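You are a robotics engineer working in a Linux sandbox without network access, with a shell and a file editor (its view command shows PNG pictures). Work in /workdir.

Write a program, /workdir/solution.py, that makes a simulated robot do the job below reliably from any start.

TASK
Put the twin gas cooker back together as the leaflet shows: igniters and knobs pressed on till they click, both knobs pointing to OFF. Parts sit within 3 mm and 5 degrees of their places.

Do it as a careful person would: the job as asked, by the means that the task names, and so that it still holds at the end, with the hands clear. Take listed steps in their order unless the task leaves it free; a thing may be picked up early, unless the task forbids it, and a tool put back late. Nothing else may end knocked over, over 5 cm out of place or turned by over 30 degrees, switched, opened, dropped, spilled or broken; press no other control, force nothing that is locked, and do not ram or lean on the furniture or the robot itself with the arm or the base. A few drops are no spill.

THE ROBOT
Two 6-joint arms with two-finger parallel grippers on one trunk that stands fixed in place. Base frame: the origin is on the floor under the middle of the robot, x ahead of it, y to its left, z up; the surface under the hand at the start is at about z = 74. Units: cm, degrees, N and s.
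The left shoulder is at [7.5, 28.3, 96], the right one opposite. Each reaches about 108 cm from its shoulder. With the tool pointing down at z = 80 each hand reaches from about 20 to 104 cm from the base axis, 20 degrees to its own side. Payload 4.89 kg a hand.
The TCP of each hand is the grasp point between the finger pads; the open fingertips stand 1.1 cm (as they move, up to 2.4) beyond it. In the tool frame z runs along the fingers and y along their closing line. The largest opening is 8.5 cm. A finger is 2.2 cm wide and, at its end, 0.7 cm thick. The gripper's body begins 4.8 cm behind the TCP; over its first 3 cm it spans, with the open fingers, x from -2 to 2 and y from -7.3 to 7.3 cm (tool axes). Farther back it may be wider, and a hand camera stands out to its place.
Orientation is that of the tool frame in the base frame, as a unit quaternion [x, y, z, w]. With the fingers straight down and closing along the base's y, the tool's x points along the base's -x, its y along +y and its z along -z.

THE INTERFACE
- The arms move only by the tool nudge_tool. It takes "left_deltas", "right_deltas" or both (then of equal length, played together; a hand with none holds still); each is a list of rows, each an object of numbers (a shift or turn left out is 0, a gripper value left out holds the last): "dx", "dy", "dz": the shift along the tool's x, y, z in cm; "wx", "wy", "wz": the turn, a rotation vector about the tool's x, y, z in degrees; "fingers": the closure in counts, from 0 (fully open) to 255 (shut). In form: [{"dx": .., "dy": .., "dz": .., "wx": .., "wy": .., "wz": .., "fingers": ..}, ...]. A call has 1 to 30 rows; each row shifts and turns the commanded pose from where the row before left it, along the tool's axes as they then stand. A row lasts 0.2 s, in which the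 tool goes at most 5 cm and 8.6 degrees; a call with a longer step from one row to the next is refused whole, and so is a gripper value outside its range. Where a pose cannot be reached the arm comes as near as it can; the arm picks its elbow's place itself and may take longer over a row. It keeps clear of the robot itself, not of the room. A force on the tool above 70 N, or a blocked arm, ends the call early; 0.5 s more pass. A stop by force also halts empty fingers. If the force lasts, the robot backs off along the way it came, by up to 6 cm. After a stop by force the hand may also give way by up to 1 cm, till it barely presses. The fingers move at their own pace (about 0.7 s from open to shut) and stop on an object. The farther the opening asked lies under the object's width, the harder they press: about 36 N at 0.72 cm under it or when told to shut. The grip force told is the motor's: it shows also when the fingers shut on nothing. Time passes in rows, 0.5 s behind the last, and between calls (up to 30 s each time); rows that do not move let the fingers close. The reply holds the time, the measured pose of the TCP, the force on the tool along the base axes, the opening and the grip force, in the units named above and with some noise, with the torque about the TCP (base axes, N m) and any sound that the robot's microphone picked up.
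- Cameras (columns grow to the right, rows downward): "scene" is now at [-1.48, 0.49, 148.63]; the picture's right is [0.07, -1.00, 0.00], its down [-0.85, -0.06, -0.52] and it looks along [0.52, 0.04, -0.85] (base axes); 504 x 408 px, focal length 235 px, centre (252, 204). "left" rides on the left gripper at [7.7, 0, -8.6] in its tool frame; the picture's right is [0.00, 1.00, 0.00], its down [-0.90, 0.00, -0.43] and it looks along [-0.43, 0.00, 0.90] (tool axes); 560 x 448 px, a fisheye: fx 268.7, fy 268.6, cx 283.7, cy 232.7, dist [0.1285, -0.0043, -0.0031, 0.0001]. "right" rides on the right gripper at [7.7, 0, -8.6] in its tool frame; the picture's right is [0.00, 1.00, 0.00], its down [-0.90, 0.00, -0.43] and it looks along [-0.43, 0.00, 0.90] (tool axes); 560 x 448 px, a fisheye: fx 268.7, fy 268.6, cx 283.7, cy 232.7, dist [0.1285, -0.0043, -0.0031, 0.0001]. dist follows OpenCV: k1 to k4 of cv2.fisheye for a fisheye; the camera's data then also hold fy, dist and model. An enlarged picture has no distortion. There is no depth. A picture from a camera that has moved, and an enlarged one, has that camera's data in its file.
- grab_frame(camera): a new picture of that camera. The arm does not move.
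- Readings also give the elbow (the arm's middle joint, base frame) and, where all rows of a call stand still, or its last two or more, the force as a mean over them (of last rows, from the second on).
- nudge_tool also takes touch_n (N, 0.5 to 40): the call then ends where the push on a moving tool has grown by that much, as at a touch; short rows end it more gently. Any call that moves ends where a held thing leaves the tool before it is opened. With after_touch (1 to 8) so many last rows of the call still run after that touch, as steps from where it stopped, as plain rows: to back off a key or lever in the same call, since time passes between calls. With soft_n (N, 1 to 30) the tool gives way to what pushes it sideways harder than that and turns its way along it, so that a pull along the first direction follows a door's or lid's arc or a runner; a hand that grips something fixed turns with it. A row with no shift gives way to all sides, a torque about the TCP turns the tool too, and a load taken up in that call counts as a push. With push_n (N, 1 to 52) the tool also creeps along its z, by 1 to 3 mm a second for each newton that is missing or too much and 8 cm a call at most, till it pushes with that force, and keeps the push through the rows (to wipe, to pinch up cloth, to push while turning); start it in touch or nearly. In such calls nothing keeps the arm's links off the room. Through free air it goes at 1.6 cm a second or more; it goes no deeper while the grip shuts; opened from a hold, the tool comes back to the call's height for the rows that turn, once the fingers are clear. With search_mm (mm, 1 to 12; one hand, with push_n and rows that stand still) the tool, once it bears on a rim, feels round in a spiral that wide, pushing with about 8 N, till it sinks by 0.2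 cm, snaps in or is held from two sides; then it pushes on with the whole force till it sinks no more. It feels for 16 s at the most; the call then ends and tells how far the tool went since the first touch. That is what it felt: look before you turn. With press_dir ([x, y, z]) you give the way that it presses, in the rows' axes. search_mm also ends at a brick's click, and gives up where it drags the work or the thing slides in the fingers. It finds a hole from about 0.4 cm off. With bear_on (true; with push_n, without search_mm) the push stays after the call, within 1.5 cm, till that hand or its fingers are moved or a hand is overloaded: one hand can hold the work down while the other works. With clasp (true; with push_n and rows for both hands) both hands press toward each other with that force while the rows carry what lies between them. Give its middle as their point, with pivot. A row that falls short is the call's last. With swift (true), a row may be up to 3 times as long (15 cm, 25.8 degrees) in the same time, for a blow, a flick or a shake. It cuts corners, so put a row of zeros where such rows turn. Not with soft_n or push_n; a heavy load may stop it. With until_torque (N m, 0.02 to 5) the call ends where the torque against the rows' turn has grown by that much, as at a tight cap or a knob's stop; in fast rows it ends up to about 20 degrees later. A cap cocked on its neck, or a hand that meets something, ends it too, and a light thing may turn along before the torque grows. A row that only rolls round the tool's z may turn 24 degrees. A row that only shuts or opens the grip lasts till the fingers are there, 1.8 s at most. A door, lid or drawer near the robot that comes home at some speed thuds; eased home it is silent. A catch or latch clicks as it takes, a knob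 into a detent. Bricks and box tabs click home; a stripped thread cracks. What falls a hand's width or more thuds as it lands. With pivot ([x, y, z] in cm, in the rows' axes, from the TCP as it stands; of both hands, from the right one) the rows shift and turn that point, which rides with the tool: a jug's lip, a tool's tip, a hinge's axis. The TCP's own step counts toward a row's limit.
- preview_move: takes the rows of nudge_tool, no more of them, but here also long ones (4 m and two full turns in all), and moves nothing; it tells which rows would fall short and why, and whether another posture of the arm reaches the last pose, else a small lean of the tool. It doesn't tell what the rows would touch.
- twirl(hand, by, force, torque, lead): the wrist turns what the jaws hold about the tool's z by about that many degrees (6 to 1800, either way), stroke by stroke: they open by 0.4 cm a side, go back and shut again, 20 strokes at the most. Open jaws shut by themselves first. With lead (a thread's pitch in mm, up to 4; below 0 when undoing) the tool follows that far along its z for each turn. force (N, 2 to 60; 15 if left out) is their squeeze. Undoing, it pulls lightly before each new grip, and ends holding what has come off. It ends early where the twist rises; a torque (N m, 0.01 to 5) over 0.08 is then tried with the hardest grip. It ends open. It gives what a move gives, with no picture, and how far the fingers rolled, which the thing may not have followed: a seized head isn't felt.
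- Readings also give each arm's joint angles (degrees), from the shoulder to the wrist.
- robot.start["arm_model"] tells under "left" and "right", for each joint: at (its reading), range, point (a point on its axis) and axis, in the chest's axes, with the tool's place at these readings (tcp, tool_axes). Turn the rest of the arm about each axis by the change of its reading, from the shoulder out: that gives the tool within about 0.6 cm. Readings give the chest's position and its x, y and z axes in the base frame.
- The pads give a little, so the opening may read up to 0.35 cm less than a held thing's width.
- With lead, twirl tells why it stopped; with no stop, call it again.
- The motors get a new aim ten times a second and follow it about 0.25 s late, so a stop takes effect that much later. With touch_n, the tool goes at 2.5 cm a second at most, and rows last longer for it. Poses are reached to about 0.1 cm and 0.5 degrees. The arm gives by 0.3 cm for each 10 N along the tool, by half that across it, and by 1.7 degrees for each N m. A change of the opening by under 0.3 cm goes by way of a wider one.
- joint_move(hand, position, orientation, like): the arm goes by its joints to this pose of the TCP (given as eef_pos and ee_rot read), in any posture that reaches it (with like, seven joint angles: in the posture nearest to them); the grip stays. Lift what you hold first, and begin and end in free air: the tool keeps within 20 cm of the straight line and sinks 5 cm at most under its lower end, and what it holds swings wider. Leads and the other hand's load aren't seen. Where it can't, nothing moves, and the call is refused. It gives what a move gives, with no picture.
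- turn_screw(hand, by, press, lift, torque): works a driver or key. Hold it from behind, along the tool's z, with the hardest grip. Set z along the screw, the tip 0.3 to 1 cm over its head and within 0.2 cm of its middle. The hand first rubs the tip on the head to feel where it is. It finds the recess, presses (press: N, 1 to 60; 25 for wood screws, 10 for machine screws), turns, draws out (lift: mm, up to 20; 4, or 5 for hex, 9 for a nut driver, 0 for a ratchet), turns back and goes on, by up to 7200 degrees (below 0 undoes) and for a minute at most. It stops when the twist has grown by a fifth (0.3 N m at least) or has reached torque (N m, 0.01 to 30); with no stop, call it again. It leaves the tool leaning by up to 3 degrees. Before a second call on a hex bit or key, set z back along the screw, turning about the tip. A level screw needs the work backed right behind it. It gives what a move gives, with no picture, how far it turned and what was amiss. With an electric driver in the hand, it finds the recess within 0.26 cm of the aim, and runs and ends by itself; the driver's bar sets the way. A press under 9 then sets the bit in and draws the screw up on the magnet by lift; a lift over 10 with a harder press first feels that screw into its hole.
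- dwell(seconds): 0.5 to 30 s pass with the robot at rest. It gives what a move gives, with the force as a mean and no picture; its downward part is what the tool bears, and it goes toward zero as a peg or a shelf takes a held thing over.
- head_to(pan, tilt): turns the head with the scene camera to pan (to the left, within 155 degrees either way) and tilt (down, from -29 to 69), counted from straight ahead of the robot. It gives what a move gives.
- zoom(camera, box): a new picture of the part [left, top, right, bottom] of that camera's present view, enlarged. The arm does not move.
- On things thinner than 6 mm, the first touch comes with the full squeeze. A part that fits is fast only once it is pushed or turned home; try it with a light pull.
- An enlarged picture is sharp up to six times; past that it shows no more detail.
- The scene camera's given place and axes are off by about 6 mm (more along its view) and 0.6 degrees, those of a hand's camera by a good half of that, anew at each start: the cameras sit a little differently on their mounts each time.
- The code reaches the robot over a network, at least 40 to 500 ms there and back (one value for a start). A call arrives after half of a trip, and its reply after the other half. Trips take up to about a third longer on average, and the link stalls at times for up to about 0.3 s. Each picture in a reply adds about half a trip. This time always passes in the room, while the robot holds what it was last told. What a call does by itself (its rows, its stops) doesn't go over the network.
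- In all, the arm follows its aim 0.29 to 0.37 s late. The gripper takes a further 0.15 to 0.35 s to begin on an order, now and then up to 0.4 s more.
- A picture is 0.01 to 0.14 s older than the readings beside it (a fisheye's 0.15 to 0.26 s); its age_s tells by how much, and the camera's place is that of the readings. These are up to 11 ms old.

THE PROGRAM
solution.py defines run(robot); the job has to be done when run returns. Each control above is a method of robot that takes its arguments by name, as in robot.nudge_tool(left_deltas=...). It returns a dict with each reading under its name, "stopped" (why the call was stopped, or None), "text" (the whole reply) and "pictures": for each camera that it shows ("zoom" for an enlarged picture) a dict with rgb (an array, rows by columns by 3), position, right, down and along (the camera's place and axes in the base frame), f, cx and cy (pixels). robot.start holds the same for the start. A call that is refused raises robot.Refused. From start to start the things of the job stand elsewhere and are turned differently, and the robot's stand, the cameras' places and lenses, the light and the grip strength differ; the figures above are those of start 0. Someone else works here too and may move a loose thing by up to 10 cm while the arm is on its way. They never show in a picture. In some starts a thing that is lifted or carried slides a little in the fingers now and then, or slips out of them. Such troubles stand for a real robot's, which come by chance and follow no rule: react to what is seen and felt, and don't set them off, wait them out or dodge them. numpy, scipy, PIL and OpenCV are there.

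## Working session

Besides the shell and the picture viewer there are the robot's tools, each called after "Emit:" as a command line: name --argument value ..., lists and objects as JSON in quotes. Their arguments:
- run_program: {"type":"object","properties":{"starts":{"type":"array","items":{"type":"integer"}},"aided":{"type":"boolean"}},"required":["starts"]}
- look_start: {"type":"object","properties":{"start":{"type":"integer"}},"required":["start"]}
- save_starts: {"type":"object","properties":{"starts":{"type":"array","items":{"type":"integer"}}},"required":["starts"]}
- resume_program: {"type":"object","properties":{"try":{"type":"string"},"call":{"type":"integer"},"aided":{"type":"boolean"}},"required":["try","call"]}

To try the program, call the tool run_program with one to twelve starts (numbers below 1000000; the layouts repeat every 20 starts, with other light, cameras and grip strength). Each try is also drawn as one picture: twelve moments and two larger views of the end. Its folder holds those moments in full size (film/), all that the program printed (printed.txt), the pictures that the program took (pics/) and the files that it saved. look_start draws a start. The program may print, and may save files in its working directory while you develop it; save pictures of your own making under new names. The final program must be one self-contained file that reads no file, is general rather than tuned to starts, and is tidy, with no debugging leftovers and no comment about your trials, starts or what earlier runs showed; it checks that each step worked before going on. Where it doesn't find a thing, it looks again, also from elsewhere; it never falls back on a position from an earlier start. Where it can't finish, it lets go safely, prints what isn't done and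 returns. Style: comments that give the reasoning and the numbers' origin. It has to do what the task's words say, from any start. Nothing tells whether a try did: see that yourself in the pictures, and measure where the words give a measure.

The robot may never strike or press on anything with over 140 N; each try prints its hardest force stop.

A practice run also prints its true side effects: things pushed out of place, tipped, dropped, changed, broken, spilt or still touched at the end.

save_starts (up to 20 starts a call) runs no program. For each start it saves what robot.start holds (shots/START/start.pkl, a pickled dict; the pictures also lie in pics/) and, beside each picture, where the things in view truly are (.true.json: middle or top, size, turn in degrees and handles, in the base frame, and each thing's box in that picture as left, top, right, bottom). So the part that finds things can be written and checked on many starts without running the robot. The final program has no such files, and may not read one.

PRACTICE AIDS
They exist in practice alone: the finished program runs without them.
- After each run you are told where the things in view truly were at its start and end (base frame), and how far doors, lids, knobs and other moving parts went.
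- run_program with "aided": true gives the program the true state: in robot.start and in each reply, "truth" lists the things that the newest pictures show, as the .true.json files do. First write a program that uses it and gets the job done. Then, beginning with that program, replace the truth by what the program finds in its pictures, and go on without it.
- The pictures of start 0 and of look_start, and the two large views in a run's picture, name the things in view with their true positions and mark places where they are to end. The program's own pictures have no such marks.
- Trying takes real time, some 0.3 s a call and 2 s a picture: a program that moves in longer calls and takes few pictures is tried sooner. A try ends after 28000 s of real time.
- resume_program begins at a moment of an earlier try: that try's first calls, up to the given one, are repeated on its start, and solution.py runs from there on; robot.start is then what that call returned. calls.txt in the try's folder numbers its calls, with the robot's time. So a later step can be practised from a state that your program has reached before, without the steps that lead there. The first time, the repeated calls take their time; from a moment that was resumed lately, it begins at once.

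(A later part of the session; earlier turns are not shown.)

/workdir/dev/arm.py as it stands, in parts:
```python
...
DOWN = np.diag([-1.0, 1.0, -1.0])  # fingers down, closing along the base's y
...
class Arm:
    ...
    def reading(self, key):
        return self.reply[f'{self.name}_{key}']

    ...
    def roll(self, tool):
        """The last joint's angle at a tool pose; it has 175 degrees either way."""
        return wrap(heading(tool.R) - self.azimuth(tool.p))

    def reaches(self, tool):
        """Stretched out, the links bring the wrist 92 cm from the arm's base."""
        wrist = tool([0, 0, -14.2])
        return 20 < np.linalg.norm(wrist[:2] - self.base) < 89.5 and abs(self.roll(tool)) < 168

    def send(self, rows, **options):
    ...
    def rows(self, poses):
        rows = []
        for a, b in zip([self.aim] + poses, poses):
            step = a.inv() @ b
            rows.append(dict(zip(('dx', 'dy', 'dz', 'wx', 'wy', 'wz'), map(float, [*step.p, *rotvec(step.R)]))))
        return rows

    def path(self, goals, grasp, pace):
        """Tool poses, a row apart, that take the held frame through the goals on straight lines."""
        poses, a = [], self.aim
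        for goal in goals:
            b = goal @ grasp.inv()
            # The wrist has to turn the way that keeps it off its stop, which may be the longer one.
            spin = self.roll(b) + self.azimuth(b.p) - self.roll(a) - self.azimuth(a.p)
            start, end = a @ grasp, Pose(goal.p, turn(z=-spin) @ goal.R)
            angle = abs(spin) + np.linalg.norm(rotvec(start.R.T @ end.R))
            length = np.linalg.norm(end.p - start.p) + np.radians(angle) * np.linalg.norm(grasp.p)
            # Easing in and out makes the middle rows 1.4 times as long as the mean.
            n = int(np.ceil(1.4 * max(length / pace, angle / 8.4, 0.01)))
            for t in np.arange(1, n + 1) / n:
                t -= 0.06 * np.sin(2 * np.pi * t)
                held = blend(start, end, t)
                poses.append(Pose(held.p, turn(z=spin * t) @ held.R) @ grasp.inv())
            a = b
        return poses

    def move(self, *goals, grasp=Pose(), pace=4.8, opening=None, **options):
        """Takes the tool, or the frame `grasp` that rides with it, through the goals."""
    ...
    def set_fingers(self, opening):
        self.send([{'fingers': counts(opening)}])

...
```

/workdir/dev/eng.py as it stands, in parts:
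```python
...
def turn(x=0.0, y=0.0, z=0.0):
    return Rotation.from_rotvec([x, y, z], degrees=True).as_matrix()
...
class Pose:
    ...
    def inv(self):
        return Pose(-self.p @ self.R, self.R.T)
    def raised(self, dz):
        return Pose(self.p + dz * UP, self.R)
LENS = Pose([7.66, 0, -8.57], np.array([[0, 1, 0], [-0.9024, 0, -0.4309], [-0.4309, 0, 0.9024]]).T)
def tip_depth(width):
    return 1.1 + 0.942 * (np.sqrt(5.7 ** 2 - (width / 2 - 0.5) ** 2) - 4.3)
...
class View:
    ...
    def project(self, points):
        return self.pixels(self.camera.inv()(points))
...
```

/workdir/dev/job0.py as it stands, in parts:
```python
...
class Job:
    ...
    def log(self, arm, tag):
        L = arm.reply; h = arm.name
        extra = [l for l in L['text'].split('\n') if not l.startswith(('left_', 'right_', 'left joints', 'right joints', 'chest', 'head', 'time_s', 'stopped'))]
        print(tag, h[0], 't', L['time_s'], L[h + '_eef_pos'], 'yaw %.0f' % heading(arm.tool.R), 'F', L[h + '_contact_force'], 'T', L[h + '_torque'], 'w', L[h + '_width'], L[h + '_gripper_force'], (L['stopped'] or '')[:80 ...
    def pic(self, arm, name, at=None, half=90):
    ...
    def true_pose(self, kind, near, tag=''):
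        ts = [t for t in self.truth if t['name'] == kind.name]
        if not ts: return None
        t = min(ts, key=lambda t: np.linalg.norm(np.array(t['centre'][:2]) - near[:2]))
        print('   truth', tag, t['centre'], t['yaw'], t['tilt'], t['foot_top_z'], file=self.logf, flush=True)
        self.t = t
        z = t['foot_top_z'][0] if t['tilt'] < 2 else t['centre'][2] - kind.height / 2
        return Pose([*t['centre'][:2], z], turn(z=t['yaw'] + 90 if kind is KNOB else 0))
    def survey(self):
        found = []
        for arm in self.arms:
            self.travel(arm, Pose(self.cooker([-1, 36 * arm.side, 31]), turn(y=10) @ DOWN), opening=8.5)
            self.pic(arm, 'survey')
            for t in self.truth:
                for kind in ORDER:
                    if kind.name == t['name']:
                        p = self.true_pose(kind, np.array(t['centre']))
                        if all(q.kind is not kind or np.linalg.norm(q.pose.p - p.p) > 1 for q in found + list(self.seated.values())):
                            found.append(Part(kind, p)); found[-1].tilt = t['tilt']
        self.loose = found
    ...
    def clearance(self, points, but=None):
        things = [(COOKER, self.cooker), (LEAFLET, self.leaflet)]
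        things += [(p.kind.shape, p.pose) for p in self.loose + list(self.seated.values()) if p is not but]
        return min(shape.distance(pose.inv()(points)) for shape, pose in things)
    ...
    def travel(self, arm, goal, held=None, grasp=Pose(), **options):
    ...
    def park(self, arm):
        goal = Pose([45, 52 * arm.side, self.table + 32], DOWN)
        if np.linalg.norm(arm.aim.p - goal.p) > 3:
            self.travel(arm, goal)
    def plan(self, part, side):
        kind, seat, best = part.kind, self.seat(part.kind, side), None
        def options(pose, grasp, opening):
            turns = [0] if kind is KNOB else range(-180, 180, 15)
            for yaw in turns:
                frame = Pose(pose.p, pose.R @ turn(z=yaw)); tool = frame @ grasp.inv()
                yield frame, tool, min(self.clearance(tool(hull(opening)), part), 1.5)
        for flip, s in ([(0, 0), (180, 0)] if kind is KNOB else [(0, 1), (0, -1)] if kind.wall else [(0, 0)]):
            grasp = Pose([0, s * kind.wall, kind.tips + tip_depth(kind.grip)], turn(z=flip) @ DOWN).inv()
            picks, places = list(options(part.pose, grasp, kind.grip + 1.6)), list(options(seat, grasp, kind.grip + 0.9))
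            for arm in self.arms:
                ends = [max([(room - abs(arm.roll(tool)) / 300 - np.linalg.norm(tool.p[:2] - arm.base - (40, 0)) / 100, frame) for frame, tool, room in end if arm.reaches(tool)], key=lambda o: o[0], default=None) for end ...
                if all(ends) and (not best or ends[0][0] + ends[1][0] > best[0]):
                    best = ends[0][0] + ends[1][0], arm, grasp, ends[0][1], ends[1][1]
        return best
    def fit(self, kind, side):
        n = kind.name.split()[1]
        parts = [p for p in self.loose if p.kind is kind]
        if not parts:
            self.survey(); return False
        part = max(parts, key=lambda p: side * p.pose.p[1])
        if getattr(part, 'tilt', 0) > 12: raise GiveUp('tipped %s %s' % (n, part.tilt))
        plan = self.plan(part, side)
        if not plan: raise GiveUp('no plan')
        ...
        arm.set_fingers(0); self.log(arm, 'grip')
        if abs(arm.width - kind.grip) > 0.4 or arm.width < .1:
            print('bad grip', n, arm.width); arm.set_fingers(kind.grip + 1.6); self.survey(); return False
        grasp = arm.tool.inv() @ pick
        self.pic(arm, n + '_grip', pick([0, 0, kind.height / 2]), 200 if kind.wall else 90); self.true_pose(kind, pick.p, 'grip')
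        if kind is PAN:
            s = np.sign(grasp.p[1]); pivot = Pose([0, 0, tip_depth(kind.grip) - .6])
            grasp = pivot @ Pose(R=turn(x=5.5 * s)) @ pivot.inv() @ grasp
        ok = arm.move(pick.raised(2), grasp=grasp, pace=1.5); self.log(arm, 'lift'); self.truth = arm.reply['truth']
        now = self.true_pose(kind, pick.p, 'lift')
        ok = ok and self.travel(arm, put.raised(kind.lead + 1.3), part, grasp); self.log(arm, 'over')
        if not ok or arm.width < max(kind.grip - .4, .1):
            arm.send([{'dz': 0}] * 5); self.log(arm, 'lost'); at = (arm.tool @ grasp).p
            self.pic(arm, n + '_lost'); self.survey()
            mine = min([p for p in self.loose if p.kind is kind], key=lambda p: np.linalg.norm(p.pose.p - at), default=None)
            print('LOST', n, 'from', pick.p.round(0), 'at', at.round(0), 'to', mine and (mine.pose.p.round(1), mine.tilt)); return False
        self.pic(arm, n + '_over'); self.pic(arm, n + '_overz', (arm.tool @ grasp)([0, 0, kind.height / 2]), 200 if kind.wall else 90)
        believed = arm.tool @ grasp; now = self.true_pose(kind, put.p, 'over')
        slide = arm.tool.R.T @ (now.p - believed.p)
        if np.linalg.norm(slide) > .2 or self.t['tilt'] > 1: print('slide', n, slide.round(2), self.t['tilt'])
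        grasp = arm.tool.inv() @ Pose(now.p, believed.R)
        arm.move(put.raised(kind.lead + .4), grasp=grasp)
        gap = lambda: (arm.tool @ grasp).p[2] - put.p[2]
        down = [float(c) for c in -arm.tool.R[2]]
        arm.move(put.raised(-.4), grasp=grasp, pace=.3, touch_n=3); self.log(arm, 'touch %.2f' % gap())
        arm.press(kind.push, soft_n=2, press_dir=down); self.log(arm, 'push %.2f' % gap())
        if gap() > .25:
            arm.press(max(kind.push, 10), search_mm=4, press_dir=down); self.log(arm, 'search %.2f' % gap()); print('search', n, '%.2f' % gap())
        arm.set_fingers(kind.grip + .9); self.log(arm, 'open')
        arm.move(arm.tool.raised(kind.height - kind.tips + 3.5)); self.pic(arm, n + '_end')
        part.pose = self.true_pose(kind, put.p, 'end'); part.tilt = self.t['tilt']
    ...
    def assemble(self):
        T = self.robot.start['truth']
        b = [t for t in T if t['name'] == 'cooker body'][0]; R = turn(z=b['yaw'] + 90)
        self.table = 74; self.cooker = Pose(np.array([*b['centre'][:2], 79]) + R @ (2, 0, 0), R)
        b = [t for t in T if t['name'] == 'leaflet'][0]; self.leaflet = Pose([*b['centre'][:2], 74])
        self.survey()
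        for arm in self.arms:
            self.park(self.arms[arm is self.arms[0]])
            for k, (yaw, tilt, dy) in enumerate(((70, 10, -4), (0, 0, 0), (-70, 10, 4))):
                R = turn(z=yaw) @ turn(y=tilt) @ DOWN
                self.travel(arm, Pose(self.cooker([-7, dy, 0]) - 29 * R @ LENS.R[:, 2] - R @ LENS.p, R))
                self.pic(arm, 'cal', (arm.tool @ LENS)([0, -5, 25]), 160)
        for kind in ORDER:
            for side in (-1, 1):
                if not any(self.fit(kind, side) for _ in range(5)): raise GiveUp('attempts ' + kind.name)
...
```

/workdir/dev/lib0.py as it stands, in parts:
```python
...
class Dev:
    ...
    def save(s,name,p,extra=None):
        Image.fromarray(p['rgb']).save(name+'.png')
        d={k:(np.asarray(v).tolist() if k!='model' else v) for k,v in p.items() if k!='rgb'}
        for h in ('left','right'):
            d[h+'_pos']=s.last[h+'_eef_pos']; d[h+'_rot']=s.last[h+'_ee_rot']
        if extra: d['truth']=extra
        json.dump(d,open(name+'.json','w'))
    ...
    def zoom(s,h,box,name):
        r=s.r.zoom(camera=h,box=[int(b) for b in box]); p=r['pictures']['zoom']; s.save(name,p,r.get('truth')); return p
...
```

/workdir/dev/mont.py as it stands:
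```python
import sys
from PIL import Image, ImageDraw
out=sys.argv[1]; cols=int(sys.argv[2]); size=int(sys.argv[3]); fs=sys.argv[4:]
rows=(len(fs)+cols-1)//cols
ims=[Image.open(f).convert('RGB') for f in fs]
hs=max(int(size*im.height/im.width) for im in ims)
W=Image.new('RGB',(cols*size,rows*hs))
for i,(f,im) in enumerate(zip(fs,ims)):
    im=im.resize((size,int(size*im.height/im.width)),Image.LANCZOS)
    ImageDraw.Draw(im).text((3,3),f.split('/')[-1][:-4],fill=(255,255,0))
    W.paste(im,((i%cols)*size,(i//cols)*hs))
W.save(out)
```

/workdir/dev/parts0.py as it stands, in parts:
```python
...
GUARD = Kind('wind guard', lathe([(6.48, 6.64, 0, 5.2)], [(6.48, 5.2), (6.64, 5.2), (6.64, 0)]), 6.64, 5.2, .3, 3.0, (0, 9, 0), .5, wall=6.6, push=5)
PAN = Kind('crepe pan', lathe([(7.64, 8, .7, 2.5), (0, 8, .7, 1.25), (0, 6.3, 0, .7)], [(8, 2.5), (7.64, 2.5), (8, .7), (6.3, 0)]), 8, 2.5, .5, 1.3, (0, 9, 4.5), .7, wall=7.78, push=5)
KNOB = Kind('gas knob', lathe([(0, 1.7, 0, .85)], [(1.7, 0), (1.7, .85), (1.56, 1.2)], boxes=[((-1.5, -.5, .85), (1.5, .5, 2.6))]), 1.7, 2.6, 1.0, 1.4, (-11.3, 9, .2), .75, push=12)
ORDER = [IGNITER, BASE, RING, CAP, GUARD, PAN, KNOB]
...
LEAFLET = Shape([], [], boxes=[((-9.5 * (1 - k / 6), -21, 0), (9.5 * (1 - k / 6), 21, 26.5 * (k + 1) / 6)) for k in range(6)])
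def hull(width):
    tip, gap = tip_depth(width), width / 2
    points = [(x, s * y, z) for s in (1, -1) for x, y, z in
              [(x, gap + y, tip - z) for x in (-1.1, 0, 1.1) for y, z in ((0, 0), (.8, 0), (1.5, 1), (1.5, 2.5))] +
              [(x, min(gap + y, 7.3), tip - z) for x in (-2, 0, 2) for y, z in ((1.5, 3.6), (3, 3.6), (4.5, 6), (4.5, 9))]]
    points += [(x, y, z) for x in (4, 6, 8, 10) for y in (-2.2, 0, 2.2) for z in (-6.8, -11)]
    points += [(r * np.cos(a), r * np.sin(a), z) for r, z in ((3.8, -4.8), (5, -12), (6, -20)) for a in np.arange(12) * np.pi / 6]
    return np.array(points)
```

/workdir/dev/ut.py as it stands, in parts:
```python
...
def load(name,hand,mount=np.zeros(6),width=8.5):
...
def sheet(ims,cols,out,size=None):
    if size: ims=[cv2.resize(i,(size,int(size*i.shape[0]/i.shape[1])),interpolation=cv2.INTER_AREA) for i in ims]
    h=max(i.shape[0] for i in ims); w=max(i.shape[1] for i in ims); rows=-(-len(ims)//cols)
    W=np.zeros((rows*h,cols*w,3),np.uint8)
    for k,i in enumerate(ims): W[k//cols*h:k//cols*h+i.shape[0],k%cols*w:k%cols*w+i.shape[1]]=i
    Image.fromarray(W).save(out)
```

```bash
cd /workdir; python3 dev/mont.py pics/m1.png 3 504 runs/011_start216/film/$(ls runs/011_start216/film | sed -n 10p) runs/011_start216/film/$(ls runs/011_start216/film | sed -n 11p) runs/011_start207/film/$(ls runs/011_start207/film | sed -n 10p) runs/011_start205/film/$(ls runs/011_start205/film | sed -n 8p) runs/011_start205/film/$(ls runs/011_start205/film | sed -n 9p) runs/011_start202/film/$(ls runs/011_start202/film | sed -n 9p); ls runs/011_start205/film
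```

```text
00_0s.png
01_28s.png
02_62s.png
03_88s.png
04_114s.png
05_144s.png
06_194s.png
07_242s.png
08_308s.png
09_383s.png
10_479s.png
11_588s.png
```

View /workdir/pics/m1.png

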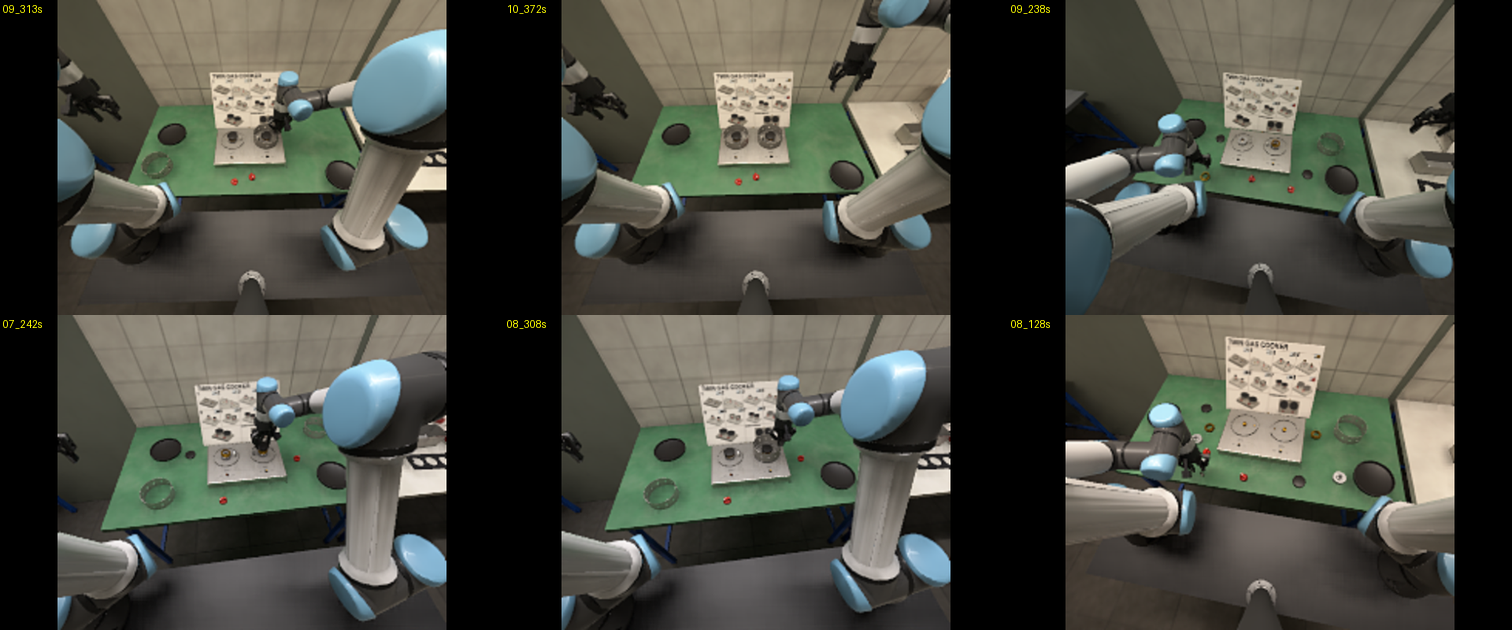

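```bash
cd /workdir/runs; for d in 010_start201 011_start2{03,04,05,10,16,19}; do echo "--- $d"; awk '/^== /{p=($2=="pan")} p' $d/log.txt | grep -E "^(==|grip|lift|over)|truth (lift|over)" | sed -E 's/stopped in row ([0-9]+) \([a-z]+ hand\):/stop\1/; s/ t [0-9.]+ / /; s/yaw [-0-9]+ //; s/truth (lift|over) \[[^]]*\] [-0-9.]+/tilt/' | cut -c1-130 | grep -v "w 0.0[0-9]* .*\[\]$" | tr '\n' ' ' | sed 's/==/\n==/g; s/  */ /g' | cut -c1-420; echo; done; for d in 011_start2*; do echo -n "$d "; grep -E "^grip" $d/log.txt 2>/dev/null| head -1 | grep -oE "w [0-9.]+ [0-9.]+"; done
```

```text
--- 010_start201

== pan -1 right score 1.59 yaws -30 27 grip r [34.75, -43.54, 77.65] F [-1.0, -0.1, 1.4] T [0.35, -0.14, 0.03] w 0.36 37.9 [] lift r [34.77, -43.76, 79.65] F [1.0, -0.4, -4.4] T [-0.28, 0.16, 0.03] w 0.36 37.6 [] tilt 1 [76.0, 78.8] over r [55.79, -4.86, 89.34] F [-0.4, 0.2, -3.6] T [-0.25, -0.13, -0.03] w 0.36 38.5 [] tilt 1 [85.6, 88.4] 
== pan 1 left score 1.76 yaws 45 -3 grip l [53.08, 58.2, 77.78] F [-0.1, -0.6, 1.3] T [-0.25, -0.26, -0.1] w 0.49 39.9 [] lift l [53.06, 58.28, 79.73] F [0.2, -0.2, -4.3] T [0.2, 0.25, -0.01] w 0.49 39.0 [] tilt 1 [75.8, 78.8] over l [53.61, 27.92, 89.33] F [-0.1, 0.4, -3.0] T [0.33, -0.03, 0.03] w 0.49 39.2 [] tilt 1 [85.5, 88.3] 

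--- 011_start203

== pan -1 right score 1.65 yaws -30 16 grip r [46.3, -47.06, 77.74] F [0.4, -1.8, 1.2] T [0.34, -0.07, -0.04] w 0.4 36.2 [] lift r [46.21, -47.16, 79.68] F [0.4, -0.2, -3.9] T [-0.27, 0.16, -0.04] w 0.34 36.4 [] tilt 0 [76.0, 78.6] over r [64.46, -9.13, 89.05] F [-0.4, 0.2, -3.2] T [-0.33, -0.08, -0.01] w 0.34 36.4 [] tilt 0 [85.4, 87.9] 
== pan 1 left score 1.61 yaws 30 1 grip l [65.2, 55.94, 77.76] F [-0.1, -0.3, -0.5] T [-0.24, -0.15, -0.05] w 0.41 37.1 [] lift l [65.12, 56.12, 79.79] F [0.1, -0.5, -3.7] T [0.26, 0.15, 0.02] w 0.41 36.6 [] tilt 0 [75.9, 78.6] over l [61.64, 24.65, 89.37] F [0.7, 0.5, -3.9] T [0.27, 0.0, 0.01] w 0.41 37.1 [] tilt 0 [85.5, 88.2] 

--- 011_start204

== pan -1 right score 1.58 yaws -15 15 grip r [49.31, -40.29, 77.73] F [0.5, 0.2, 1.6] T [0.29, -0.06, -0.09] w 0.4 34.3 [] lift r [49.4, -40.51, 79.7] F [0.9, -0.2, -4.2] T [-0.31, 0.07, 0.0] w 0.36 34.3 [] tilt 0 [76.0, 78.6] over r [66.63, -1.64, 89.0] F [-0.3, 0.1, -4.3] T [-0.32, -0.07, 0.0] w 0.36 34.2 [] tilt 0 [85.3, 87.8] 
== pan 1 left score 1.55 yaws 45 -0 grip l [63.19, 65.97, 77.73] F [1.1, 0.8, 0.8] T [-0.24, -0.23, 0.1] w 0.57 36.9 [] lift l [63.04, 66.3, 79.7] F [-0.2, -0.9, -3.2] T [0.21, 0.19, -0.03] w 0.52 36.0 [] tilt 1 [75.9, 78.8] over l [64.69, 32.2, 89.2] F [-0.3, 0.2, -3.3] T [0.34, -0.02, -0.01] w 0.52 36.5 [] tilt 1 [85.3, 88.4] 

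--- 011_start205

== pan -1 right score 1.68 yaws -30 -0 grip r [45.78, -52.84, 77.74] F [-0.8, 0.3, -0.1] T [0.18, -0.13, 0.05] w 0.35 22.8 [] lift r [45.69, -53.05, 79.66] F [-0.6, -0.5, -3.0] T [-0.2, 0.1, -0.02] w 0.52 24.6 [] tilt 8 [73.5, 78.7] over r [60.02, -31.34, 90.91] F [0.3, -0.5, -0.1] T [0.02, -0.02, -0.01] w 0.0 21.3 stop17 the force on the tool passed its limit 
== pan -1 right score 1.70 yaws -15 -0 grip r [53.97, -38.12, 77.66] F [-0.1, 0.2, 0.8] T [0.24, -0.05, 0.05] w 0.6 25.0 ['stops so far: 1, the hardest at 78 N'] lift r [54.0, -38.26, 79.59] F [-0.3, 0.3, -4.2] T [-0.32, 0.08, 0.02] w 0.55 25.3 ['stops so far: 1, the hardest at 78 N'] tilt 1 [75.8, 78.5] over r [64.78, -21.96, 89.21] F [0.6, 0.2, -3.5] T [-0.3, 0.02, -0.02] w 0.55 25.2 ['stops so far: 1, the hardest 
== pan 1 left score 1.44 yaws 15 -15 grip l [74.55, 42.72, 77.68] F [0.6, 0.3, 0.7] T [-0.23, -0.11, -0.01] w 0.52 24.2 ['stops so far: 1, the hardest at 78 N'] lift l [74.55, 42.81, 79.67] F [0.0, -0.1, -4.0] T [0.31, 0.11, -0.04] w 0.52 24.9 ['stops so far: 1, the hardest at 78 N'] tilt 3 [75.1, 78.6] over l [66.49, 11.48, 89.06] F [-0.1, -0.5, -3.6] T [0.32, -0.04, 0.03] w 0.59 24.9 ['stops so far: 1, the hardest 

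--- 011_start210

== pan -1 right score 1.63 yaws -45 16 grip r [38.46, -50.07, 77.71] F [-0.8, 0.1, 0.4] T [0.28, -0.11, 0.07] w 0.51 29.6 [] lift r [38.34, -50.16, 79.73] F [-0.6, 0.2, 0.1] T [0.02, 0.03, -0.02] w 0.0 25.9 stop6 the held thing left the tool; the commande tilt 0 [74.0, 76.5] over r [38.34, -50.16, 79.73] F [-0.6, 0.2, 0.1] T [0.02, 0.03, -0.02] w 0.0 25.9 stop6 the held thing left the tool; the commande 
== pan -1 right score 1.63 yaws -45 16 grip r [38.05, -49.95, 77.75] F [0.0, 0.3, -0.1] T [0.19, -0.17, -0.02] w 0.39 28.1 [] lift r [37.84, -50.05, 79.71] F [0.1, 0.8, -4.0] T [-0.21, 0.21, -0.01] w 0.37 28.5 [] tilt 0 [75.8, 78.5] over r [40.14, -47.81, 89.22] F [-0.4, -1.2, -0.4] T [-0.01, -0.05, -0.03] w 0.0 23.8 stop9 the held thing left the tool; the comm 
== pan -1 right score 1.63 yaws -45 16 grip r [37.43, -50.57, 77.67] F [0.0, 0.1, 1.1] T [0.2, -0.21, -0.02] w 0.41 28.7 [] lift r [37.25, -50.68, 79.65] F [0.0, -0.7, -3.7] T [-0.23, 0.18, 0.01] w 0.37 28.5 [] tilt 0 [76.0, 78.5] over r [67.75, -17.13, 89.21] F [0.2, 0.0, -3.5] T [-0.28, -0.07, 0.04] w 0.37 28.4 [] tilt 0 [85.4, 88.1] 
== pan 1 left score 1.58 yaws 30 -14 grip l [61.18, 50.33, 77.75] F [0.4, 0.2, 0.2] T [-0.23, -0.18, 0.06] w 0.44 30.0 [] lift l [61.06, 50.49, 79.7] F [-0.1, 0.0, -3.8] T [0.27, 0.19, -0.01] w 0.44 29.2 [] tilt 2 [75.6, 78.6] over l [67.27, 16.22, 89.27] F [-0.3, 0.6, -4.1] T [0.31, -0.05, 0.01] w 0.44 29.1 [] tilt 2 [85.1, 88.1] 

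--- 011_start216

== pan -1 right score 1.60 yaws -60 15 
== pan -1 right score 1.60 yaws -60 15 
== pan -1 right score 1.60 yaws -60 15 
== pan -1 right score 1.60 yaws -60 15 
== pan -1 right score 1.60 yaws -60 15 

--- 011_start219

== pan -1 right score 1.64 yaws -45 15 grip r [33.29, -47.14, 77.76] F [0.1, 0.2, 0.0] T [0.17, -0.15, 0.02] w 0.47 18.5 [] lift r [33.22, -47.28, 79.61] F [0.5, -0.1, -3.1] T [-0.18, 0.14, 0.05] w 0.52 19.6 [] tilt 8 [73.6, 78.5] over r [33.3, -47.24, 88.3] F [-0.8, -0.3, -0.9] T [0.04, -0.01, -0.05] w 0.0 16.7 stop6 the held thing left the tool; the command 
== pan -1 right score 1.64 yaws -45 15 
== pan -1 right score 1.64 yaws -45 15 
== pan -1 right score 1.64 yaws -45 15 
== pan -1 right score 1.64 yaws -45 15 

011_start202 w 0.0 30.0
011_start203 w 1.46 39.7
011_start204 w 1.47 37.6
011_start205 w 1.49 25.9
011_start207 w 1.46 33.6
011_start208 w 1.49 36.3
011_start210 w 1.47 32.2
011_start212 w 1.46 28.5
011_start214 w 1.47 37.6
011_start216 w 1.47 26.5
011_start218 011_start219 w 1.44 20.4
```

```bash
cd /workdir/dev; cat > e6.py <<'EOF'

def run(robot):
    job = Job(robot); L, Rr = job.arms
    r = robot.zoom(camera='scene', box=[310, 0, 430, 120]); Image.fromarray(r['pictures']['zoom']['rgb']).save('hand.png')
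    L.move(Pose([45, 42, 95], DOWN)); Rr.move(Pose([45, -42, 95], DOWN))
    def ok(arm, goal, show=False):
        r = robot.preview_move(**{arm.name + '_deltas': arm.rows([Pose([*goal.p[:2], 95], goal.R), goal])})
        if show: print({k: v for k, v in r.items() if k not in ('truth', 'pictures')})
        return r['text']
    ok(L, Pose([50, 42, 77], DOWN), True); ok(L, Pose([28, 42, 77], DOWN), True); ok(L, Pose([105, 42, 77], DOWN), True)
    good = ok(L, Pose([50, 42, 77], DOWN))
    for r in (24, 26, 28, 30, 32, 88, 90, 92):
        s = ''
        for yaw in range(-150, 151, 30):
            t = ok(L, Pose([6 + r, 42, 76.2], turn(z=yaw) @ DOWN)); s += 'x' if 'short by' in t else '.'
        print(r, s)
    # hand camera seen from the other hand
    L.move(Pose([50, 12, 100], DOWN)); R = turn(x=70) @ DOWN
    Rr.move(Pose(np.array([46, 12, 107]) - 33 * R @ LENS.R[:, 2] - R @ LENS.p, R)); job.pic(Rr, 'side', np.array([46, 12, 107]), 150)
    L.set_fingers(0); job.pic(Rr, 'side', np.array([46, 12, 107]), 150)
    L.move(Pose([50, 12, 100], turn(z=90) @ DOWN)); job.pic(Rr, 'front', np.array([48, 12, 107]), 150)
    L.set_fingers(8.5); job.pic(Rr, 'front', np.array([48, 12, 107]), 150)
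EOF
cat eng.py parts0.py arm.py job0.py e6.py > ../solution.py
```

```text
(no output)
```

Emit:
run_program --starts '[0]' --aided true

```text
start 0: the program ran to its end; ended at 28 s after 104 calls; force stops 0; side effects: none; picture: runs/012_start0/film.png
truly, at the start (base frame, cm): cooker body middle [52.4, 5.9, 77.2], turned -90.0 degrees; burner base middle [34.0, 34.0, 75.2], turned 103.0 degrees; flame ring middle [53.2, 32.3, 74.8], turned 103.0 degrees; burner cap middle [66.2, 31.9, 74.6], turned -9.0 degrees; wind guard middle [35.4, 50.5, 76.6], turned -36.0 degrees; crepe pan middle [57.0, 52.4, 75.2], turned 66.0 degrees; burner base middle [56.2, -25.1, 75.2], turned 50.0 degrees; flame ring middle [45.3, -24.6, 74.8], turned -98.0 degrees; burner cap middle [32.1, -18.7, 74.6], turned 158.0 degrees; wind guard middle [60.1, -40.3, 76.6], turned 100.0 degrees; crepe pan middle [34.5, -40.4, 75.2], turned 26.0 degrees; spark igniter middle [32.2, 23.8, 75.5], turned 89.0 degrees; gas knob middle [41.1, 29.4, 75.3], turned 97.0 degrees; spark igniter middle [45.3, -14.4, 75.5], turned -93.0 degrees; gas knob middle [31.3, -4.4, 75.3], turned -77.0 degrees; leaflet middle [77.8, 5.6, 87.3], turned -90.0 degrees
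truly, at the end (base frame, cm): cooker body middle [52.4, 5.9, 77.2], turned -90.0 degrees; burner base middle [34.0, 34.0, 75.2], turned 103.0 degrees; flame ring middle [53.2, 32.3, 74.8], turned 103.0 degrees; burner cap middle [66.2, 31.9, 74.6], turned -9.0 degrees; wind guard middle [35.4, 50.5, 76.6], turned -36.0 degrees; crepe pan middle [57.0, 52.4, 75.2], turned 66.0 degrees; burner base middle [56.2, -25.1, 75.2], turned 50.0 degrees; flame ring middle [45.3, -24.6, 74.8], turned -98.0 degrees; burner cap middle [32.1, -18.7, 74.6], turned 158.0 degrees; wind guard middle [60.1, -40.3, 76.6], turned 100.0 degrees; crepe pan middle [34.5, -40.4, 75.2], turned 26.0 degrees; spark igniter middle [32.2, 23.8, 75.5], turned 89.0 degrees; gas knob middle [41.1, 29.4, 75.3], turned 97.0 degrees; spark igniter middle [45.3, -14.4, 75.5], turned -93.0 degrees; gas knob middle [31.3, -4.4, 75.3], turned -77.0 degrees; leaflet middle [77.8, 5.6, 87.3], turned -90.0 degrees
{'stopped': None, 'text': 'every row is in reach', 'every row is in reach': ''}
{'stopped': None, 'text': "left hand would fall short: row 2 (row 2: the arm would meet the robot's body; short by 8.4 cm and 0.0 degrees; another posture of the arm reaches the last pose)", 'left hand would fall short': "row 2 (row 2: the arm would meet the robot's body; short by 8.4 cm and 0.0 degrees; another posture of the arm reaches the last pose)"}
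{'stopped': None, 'text': 'left hand would fall short: row 1, 2 (row 1: joint 3 at its end (1 is at the shoulder); short by 9.6 cm and 0.0 degrees; no clear posture reaches the last pose from here)', 'left hand would fall short': 'row 1, 2 (row 1: joint 3 at its end (1 is at the shoulder); short by 9.6 cm and 0.0 degrees; no clear posture reaches the last pose from here)'}
24 xxxxxxxxxxx
26 xxxxxxxxxxx
28 x..........
30 ...........
32 ...........
88 ...........
90 xxxxxxxxxxx
92 xxxxxxxxxxx
```

```bash
cd /workdir/dev; python3 - <<'EOF'
from ut import *
import glob
ims=[]
for k,f in enumerate(sorted(glob.glob('../runs/012_start0/00*.png'))):
    v=load(f[:-4],'right'); im=v.rgb.astype(np.uint8).copy()
    im=(255*(im/255.)**0.55).astype(np.uint8)
    import importlib; ns=dict(globals()); exec(open('parts0.py').read(),ns)
    DOWN=np.diag([-1.,1,-1]); T=Pose([50,12,100],turn(z=0 if k<2 else 90)@DOWN)
    for q in v.project(T(ns['hull']([8.5,0,0,8.5][k]))): cv2.circle(im,tuple(int(c) for c in q),2,(255,0,255),-1)
    ims.append(im)
sheet(ims,2,'../pics/m1.png')
EOF
```

```text
(no output)
```

View /workdir/pics/m1.png

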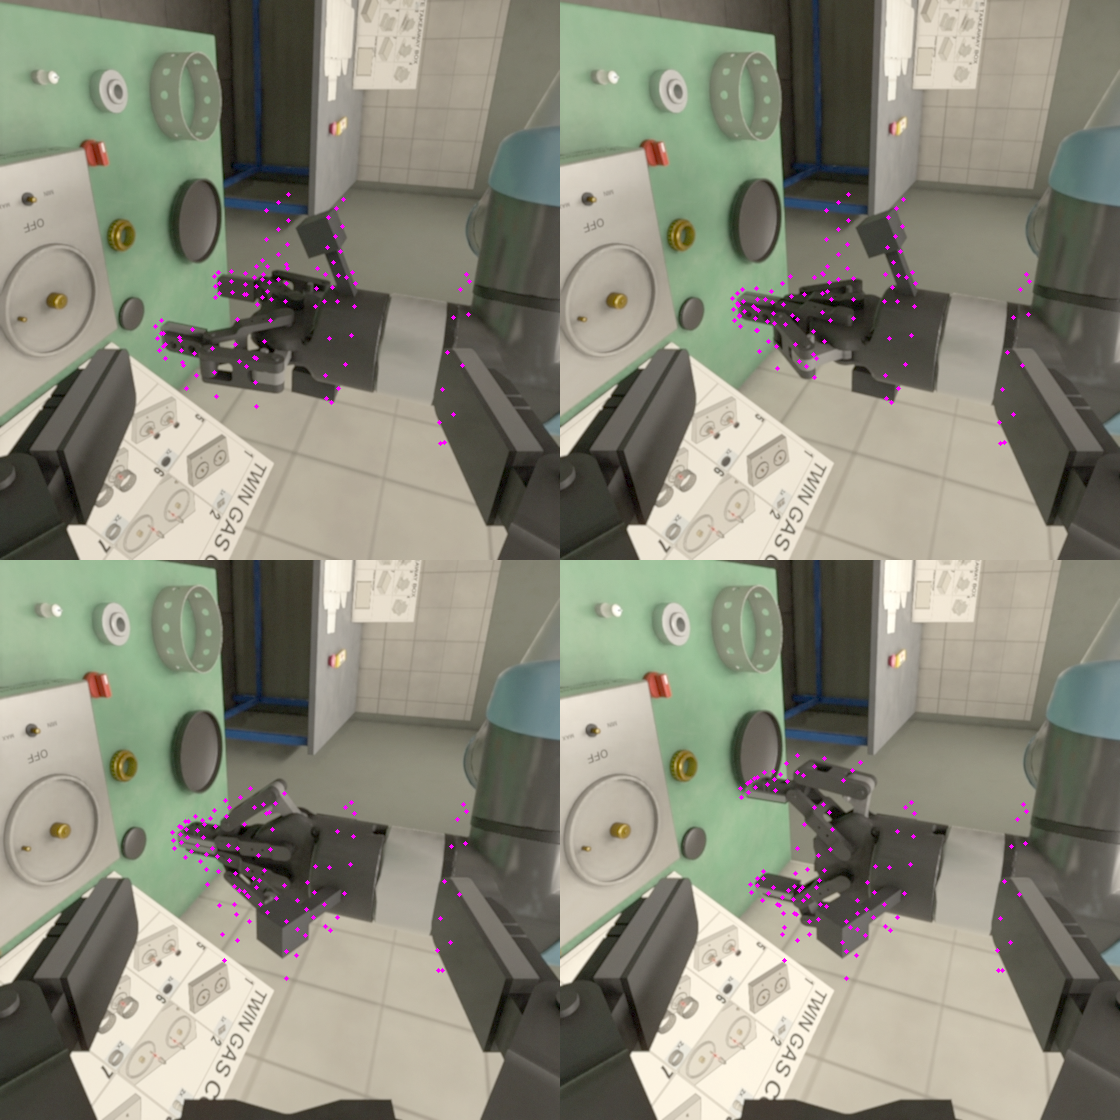

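```bash
cd /workdir/dev; python3 - <<'EOF'
s=open('parts0.py').read()
i=s.index('def hull')
s=s[:i]+'''def hull(width):
    tip, gap = tip_depth(width), width / 2
    finger = [(x, gap + y, tip - z) for x in (-1.1, 0, 1.1) for y, z in ((0, 0), (.8, 0), (1.4, 1), (1.5, 2.5))]
    links = [(x, y, z) for x in (-2, 0, 2) for y, z in ((gap + 1, tip - 4), (gap + 3, tip - 4), (6.3 + gap / 4, -6))]
    camera = [(x, y, z) for x in (-6, 6.3, 8.2, 10) for y in (0, 1.6) for z in (-8.2, -11.5)]
    wrist = [(r * np.cos(a), r * np.sin(a), z) for r, z in ((3.8, -4.8), (4, -12), (6, -20)) for a in np.arange(7) * np.pi / 6]
    half = np.array(finger + links + camera + wrist)
    return np.vstack([half, half * (1, -1, 1)])
'''
open('parts0.py','w').write(s)
s=open('arm.py').read()
s=s.replace('''        return 20 < np.linalg.norm(wrist[:2] - self.base) < 89.5 and abs(self.roll(tool)) < 168
''','''        return 28.5 < np.linalg.norm(wrist[:2] - self.base) < 89 and abs(self.roll(tool)) < 168

    def can_follow(self, goals):
        poses = self.path(goals, Pose(), 1000, 60)
        return 'fall short' not in self.robot.preview_move(**{f'{self.name}_deltas': self.rows(poses)})['text']
''')
s=s.replace('def path(self, goals, grasp, pace):','def path(self, goals, grasp, pace, twist=8.4):').replace('angle / 8.4','angle / twist')
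open('arm.py','w').write(s)
s=open('job0.py').read()
a=s.index('    def plan('); b=s.index('    def fit(')
s=s[:a]+'''    def lean(self, arm, kind):
        if kind is not PAN: return 0
        return np.degrees(np.arccos(min(0.8 * arm.grip / (3.9 * 7.8), 1)))
    def leaned(self, pose, grasp, angle, on_table=False):
        s = np.sign(grasp.inv().p[1])
        hinge = Pose([0, -6.5 * s, 0.7])
        new = pose @ hinge @ Pose(R=turn(x=s * angle)) @ hinge.inv()
        return new.raised(pose.p[2] - new([[0, -6.3 * s, 0], [0, -8 * s, .7]])[:, 2].min()) if on_table else new
    def plan(self, part, side):
        kind, seat, plans = part.kind, self.seat(part.kind, side), []
        for flip, s in ([(0, 0), (180, 0)] if kind is KNOB else [(0, 1), (0, -1)] if kind.wall else [(0, 0)]):
            grasp = Pose([0, s * kind.wall, kind.tips + tip_depth(kind.grip)], turn(z=flip) @ DOWN).inv()
            for arm in self.arms:
                ends = []
                for pose, opening in ((part.pose, kind.grip + 1.6), (seat, kind.grip + .9)):
                    options = []
                    for yaw in [0] if kind is KNOB else range(-180, 180, 15):
                        frame = Pose(pose.p, pose.R @ turn(z=yaw))
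                        tools = [self.leaned(frame, grasp, a) @ grasp.inv() for a in {0, self.lean(arm, kind)}]
                        if all(arm.reaches(t) for t in tools):
                            room = min(self.clearance(np.vstack([t(hull(opening)) for t in tools]), part), 1.5)
                            options.append((room - max(abs(arm.roll(t)) / 300 + abs(np.linalg.norm(t([0, 0, -14])[:2] - arm.base) - 55) / 100 for t in tools), frame, tools))
                    ends.append(sorted(options, key=lambda o: -o[0])[:4])
                plans += [(a[0] + b[0], arm, grasp, a[1], b[1], a[2], b[2]) for a in ends[0] for b in ends[1]]
        for k, plan in enumerate(sorted(plans, key=lambda o: -o[0])[:30]):
            arm, a, b = plan[1], plan[5], plan[6]
            self.park(self.arms[arm is self.arms[0]])
            if arm.can_follow([a[0].raised(8), *a, a[-1].raised(12), b[-1].raised(5), *b[::-1]]):
                if k: print('plan', k)
                return plan[:5]
'''+s[b:]
s=s.replace('''        ok = arm.move(pick.raised(2), grasp=grasp, pace=1.5); self.log(arm, 'lift')''','''        lean = self.lean(arm, kind); arc = np.linspace(0, lean, 1 + int(np.ceil(lean / 6)))
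        up = [self.leaned(pick, grasp, a, True) for a in arc]
        ok = arm.move(*up, up[-1].raised(2), grasp=grasp, pace=1.5); self.log(arm, 'lift %.0f' % lean)''')
s=s.replace("ok = ok and self.travel(arm, put.raised(kind.lead + 1.3), part, grasp)","down = [self.leaned(put, grasp, a) for a in arc[::-1]]\n        ok = ok and self.travel(arm, down[0].raised(kind.lead + 1.3), part, grasp)")
s=s.replace("now = self.true_pose(kind, put.p, 'over')","now = self.true_pose(kind, put.p, 'over'); now.p = np.array(self.t['centre']) - believed.R[:, 2] * kind.height / 2")
s=s.replace("        arm.move(put.raised(kind.lead + .4), grasp=grasp)\n","""        if lean:
            arm.move(down[0].raised(.3), *down[:-1], grasp=grasp, pace=1.0, touch_n=10); self.log(arm, 'lowered'); self.truth = arm.reply['truth']; self.true_pose(kind, put.p, 'lowered'); self.true_pose(GUARD, put.p, 'guard')
        else: arm.move(put.raised(kind.lead + .4), grasp=grasp)
""")
s=s.replace("""        b = [t for t in T if t['name'] == 'leaflet'][0]; self.leaflet = Pose([*b['centre'][:2], 74])
""","""        b = [t for t in T if t['name'] == 'leaflet']; self.leaflet = Pose([*b[0]['centre'][:2], 74] if b else self.cooker([20, 0, -5]))
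        for arm in self.arms:
            arm.set_fingers(0); arm.grip = arm.reading('gripper_force'); print('grip', arm.grip)
""")
s=s.replace("        for arm in self.arms:\n            self.park(self.arms[arm is self.arms[0]])\n            for k,","        for arm in self.arms if CAL else []:\n            self.park(self.arms[arm is self.arms[0]])\n            for k,")
s=s.replace("for kind in ORDER:\n            for side","for kind in TODO:\n            for side")
open('job0.py','w').write(s)
EOF
(cat eng.py parts0.py arm.py job0.py; echo "CAL=False; TODO=[GUARD,PAN]") > ../solution.py
```

```text
(no output)
```

Emit:
run_program --starts '[219,205,216,214]' --aided true

```text
start 219: the program ran to its end; ended at 195 s after 84 calls; force stops 0; side effects: none; picture: runs/013_start219/film.png
truly, at the start (base frame, cm): cooker body middle [57.5, 0.0, 77.2], turned -90.0 degrees; burner base middle [37.6, 11.1, 75.2], turned 3.0 degrees; flame ring middle [44.9, 31.4, 74.8], turned -47.0 degrees; burner cap middle [61.6, 23.3, 74.6], turned -90.0 degrees; wind guard middle [44.6, 47.1, 76.6], turned 71.0 degrees; crepe pan middle [67.1, 42.6, 75.2], turned -75.0 degrees; burner base middle [34.9, -7.9, 75.2], turned -83.0 degrees; flame ring middle [64.1, -30.2, 74.8], turned 54.0 degrees; burner cap middle [38.0, -17.0, 74.6], turned 149.0 degrees; wind guard middle [70.4, -47.5, 76.6], turned -131.0 degrees; crepe pan middle [38.8, -41.6, 75.2], turned 51.0 degrees; spark igniter middle [38.3, 30.0, 75.5], turned 104.0 degrees; gas knob middle [35.7, 21.6, 75.3], turned 122.0 degrees; spark igniter middle [41.6, 2.2, 75.5], turned 13.0 degrees; gas knob middle [49.5, -24.0, 75.3], turned 173.0 degrees; leaflet middle [82.1, -3.5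, 87.3], turned -89.0 degrees
truly, at the end (base frame, cm): cooker body middle [57.5, 0.0, 77.2], turned -90.0 degrees; burner base middle [37.6, 11.1, 75.2], turned 3.0 degrees; flame ring middle [44.9, 31.4, 74.8], turned -47.0 degrees; burner cap middle [61.6, 23.3, 74.6], turned -90.0 degrees; wind guard middle [59.5, 9.1, 81.6], turned 26.0 degrees; crepe pan middle [59.6, 9.1, 84.7], turned -120.0 degrees; burner base middle [34.9, -7.9, 75.2], turned -83.0 degrees; flame ring middle [64.1, -30.2, 74.8], turned 54.0 degrees; burner cap middle [38.0, -17.0, 74.6], turned 149.0 degrees; wind guard middle [59.4, -8.9, 81.6], turned -86.0 degrees; crepe pan middle [59.5, -9.0, 84.7], turned 96.0 degrees; spark igniter middle [38.3, 30.0, 75.5], turned 104.0 degrees; gas knob middle [35.7, 21.6, 75.3], turned 122.0 degrees; spark igniter middle [41.6, 2.2, 75.5], turned 13.0 degrees; gas knob middle [49.5, -24.0, 75.3], turned 173.0 degrees
grip 16.2
grip 16.3
slide guard [-0.16 -0.13  0.2 ] 1
moved guard [-0.9 -5.   0. ]
slide pan [-0.04  0.07 -0.09] 64
slide pan [-0.04 -0.08 -0.16] 64

start 205: the program ran to its end; ended at 173 s after 81 calls; force stops 0; side effects: none; picture: runs/013_start205/film.png
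truly, at the start (base frame, cm): cooker body middle [62.5, -5.0, 77.2], turned -90.0 degrees; burner base middle [43.4, -4.9, 75.2], turned 128.0 degrees; flame ring middle [61.2, 18.2, 74.8], turned -108.0 degrees; burner cap middle [72.3, 22.8, 74.6], turned 91.0 degrees; wind guard middle [48.6, 34.6, 76.6], turned -95.0 degrees; crepe pan middle [76.5, 35.3, 75.2], turned 178.0 degrees; burner base middle [42.5, -30.1, 75.2], turned -45.0 degrees; flame ring middle [70.1, -31.8, 74.8], turned -167.0 degrees; burner cap middle [50.9, -28.7, 74.6], turned -95.0 degrees; wind guard middle [83.1, -48.0, 76.6], turned -78.0 degrees; crepe pan middle [49.7, -46.0, 75.2], turned -18.0 degrees; spark igniter middle [53.9, 23.2, 75.5], turned 92.0 degrees; gas knob middle [42.8, 6.6, 75.3], turned 11.0 degrees; spark igniter middle [44.1, 11.4, 75.5], turned 128.0 degrees; gas knob middle [62.9, -31.7, 75.3], turned -168.0 degrees; leaflet middle [87.9, -5.0, 87.3], turned -90.0 degrees
truly, at the end (base frame, cm): cooker body middle [62.5, -5.0, 77.2], turned -90.0 degrees; burner base middle [43.4, -4.9, 75.2], turned 128.0 degrees; flame ring middle [61.2, 18.2, 74.8], turned -108.0 degrees; burner cap middle [72.3, 22.8, 74.6], turned 91.0 degrees; wind guard middle [64.5, 3.9, 81.6], turned -125.0 degrees; crepe pan middle [64.6, 4.0, 84.7], turned 142.0 degrees; burner base middle [42.5, -30.1, 75.2], turned -45.0 degrees; flame ring middle [70.1, -31.8, 74.8], turned -167.0 degrees; burner cap middle [50.9, -28.7, 74.6], turned -95.0 degrees; wind guard middle [64.6, -14.0, 81.6], turned -63.0 degrees; crepe pan middle [64.5, -13.9, 84.7], turned 26.0 degrees; spark igniter middle [53.9, 23.2, 75.5], turned 92.0 degrees; gas knob middle [42.8, 6.6, 75.3], turned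 11.0 degrees; spark igniter middle [44.1, 11.4, 75.5], turned 128.0 degrees; gas knob middle [62.9, -31.7, 75.3], turned -168.0 degrees
grip 20.8
grip 21.3
slide pan [-0.03 -0.07  0.29] 56
slide pan [-0.29 -0.07  0.24] 56

start 216: the program ran to its end; ended at 189 s after 93 calls; force stops 0; side effects: none; picture: runs/013_start216/film.png
truly, at the start (base frame, cm): cooker body middle [52.5, 0.0, 77.2], turned -90.0 degrees; burner base middle [42.4, 32.6, 75.2], turned -106.0 degrees; flame ring middle [52.3, 27.8, 74.8], turned -69.0 degrees; burner cap middle [67.9, 27.5, 74.6], turned 67.0 degrees; wind guard middle [41.0, 47.0, 76.6], turned -16.0 degrees; crepe pan middle [62.3, 44.9, 75.2], turned 48.0 degrees; burner base middle [34.0, -10.8, 75.2], turned -102.0 degrees; flame ring middle [58.6, -23.9, 74.8], turned 21.0 degrees; burner cap middle [35.3, -25.3, 74.6], turned -107.0 degrees; wind guard middle [63.2, -39.4, 76.6], turned -29.0 degrees; crepe pan middle [33.8, -45.7, 75.2], turned -124.0 degrees; spark igniter middle [47.4, -24.9, 75.5], turned 108.0 degrees; gas knob middle [31.7, 7.7, 75.3], turned 22.0 degrees; spark igniter middle [34.3, 14.8, 75.5], turned -50.0 degrees; gas knob middle [34.1, -1.0, 75.3], turned 103.0 degrees; leaflet middle [76.8, -0.9, 87.3], turned -90.0 degrees
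truly, at the end (base frame, cm): cooker body middle [52.5, 0.0, 77.2], turned -90.0 degrees; burner base middle [42.3, 32.1, 75.2], turned -108.0 degrees; flame ring middle [52.3, 27.8, 74.8], turned -69.0 degrees; burner cap middle [67.9, 27.5, 74.6], turned 67.0 degrees; wind guard middle [54.5, 9.0, 81.6], turned -46.0 degrees; crepe pan middle [54.5, 9.0, 84.7], turned 4.0 degrees; burner base middle [34.0, -10.8, 75.2], turned -102.0 degrees; flame ring middle [58.6, -23.9, 74.8], turned 21.0 degrees; burner cap middle [35.3, -25.3, 74.6], turned -107.0 degrees; wind guard middle [54.5, -9.0, 81.6], turned 3.0 degrees; crepe pan middle [54.5, -9.1, 84.7], turned -79.0 degrees; spark igniter middle [47.4, -24.9, 75.5], turned 108.0 degrees; gas knob middle [31.7, 7.7, 75.3], turned 22.0 degrees; spark igniter middle [34.3, 14.8, 75.5], turned -50.0 degrees; gas knob middle [34.1, -1.0, 75.3], turned 103.0 degrees
grip 21.8
grip 20.4
slide guard [0.19 0.08 0.02] 0
bad grip guard 0.02
slide guard [ 0.02 -0.19  0.11] 1
slide pan [ 0.07  0.11 -0.13] 57
slide pan [-0.07  0.04 -0.01] 54

start 214: the program ran to its end; ended at 84 s after 73 calls; force stops 0; side effects: none; picture: runs/013_start214/film.png
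truly, at the start (base frame, cm): cooker body middle [47.7, 4.7, 77.2], turned -90.0 degrees; burner base middle [22.4, 9.4, 75.2], turned 9.0 degrees; flame ring middle [27.5, 27.7, 74.8], turned 68.0 degrees; burner cap middle [42.5, 31.0, 74.6], turned 41.0 degrees; wind guard middle [29.1, 47.9, 76.6], turned 155.0 degrees; crepe pan middle [53.0, 46.7, 75.2], turned -4.0 degrees; burner base middle [55.2, -25.8, 75.2], turned 143.0 degrees; flame ring middle [34.9, -23.4, 74.8], turned 145.0 degrees; burner cap middle [45.7, -26.6, 74.6], turned -158.0 degrees; wind guard middle [54.8, -43.6, 76.6], turned -49.0 degrees; crepe pan middle [28.8, -40.2, 75.2], turned -108.0 degrees; spark igniter middle [25.6, -0.3, 75.5], turned 161.0 degrees; gas knob middle [25.6, 19.5, 75.3], turned -94.0 degrees; spark igniter middle [33.8, -16.6, 75.5], turned -18.0 degrees; gas knob middle [30.3, 7.9, 75.3], turned -78.0 degrees; leaflet middle [72.8, 6.2, 87.3], turned -89.0 degrees
truly, at the end (base frame, cm): cooker body middle [47.7, 4.7, 77.2], turned -90.0 degrees; burner base middle [22.4, 9.4, 75.2], turned 9.0 degrees; flame ring middle [27.5, 27.7, 74.8], turned 68.0 degrees; burner cap middle [42.5, 31.0, 74.6], turned 41.0 degrees; wind guard middle [49.7, 13.7, 81.6], turned 66.0 degrees; crepe pan middle [53.0, 46.7, 75.2], turned -4.0 degrees; burner base middle [55.2, -25.8, 75.2], turned 143.0 degrees; flame ring middle [34.9, -23.4, 74.8], turned 145.0 degrees; burner cap middle [45.7, -26.6, 74.6], turned -158.0 degrees; wind guard middle [49.8, -4.2, 81.6], turned -4.0 degrees; crepe pan middle [28.8, -40.2, 75.2], turned -108.0 degrees; spark igniter middle [25.6, -0.3, 75.5], turned 161.0 degrees; gas knob middle [25.6, 19.5, 75.3], turned -94.0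 degrees; spark igniter middle [33.8, -16.6, 75.5], turned -18.0 degrees; gas knob middle [30.3, 7.9, 75.3], turned -78.0 degrees
grip 30.7
grip 30.3
gave up no plan
```

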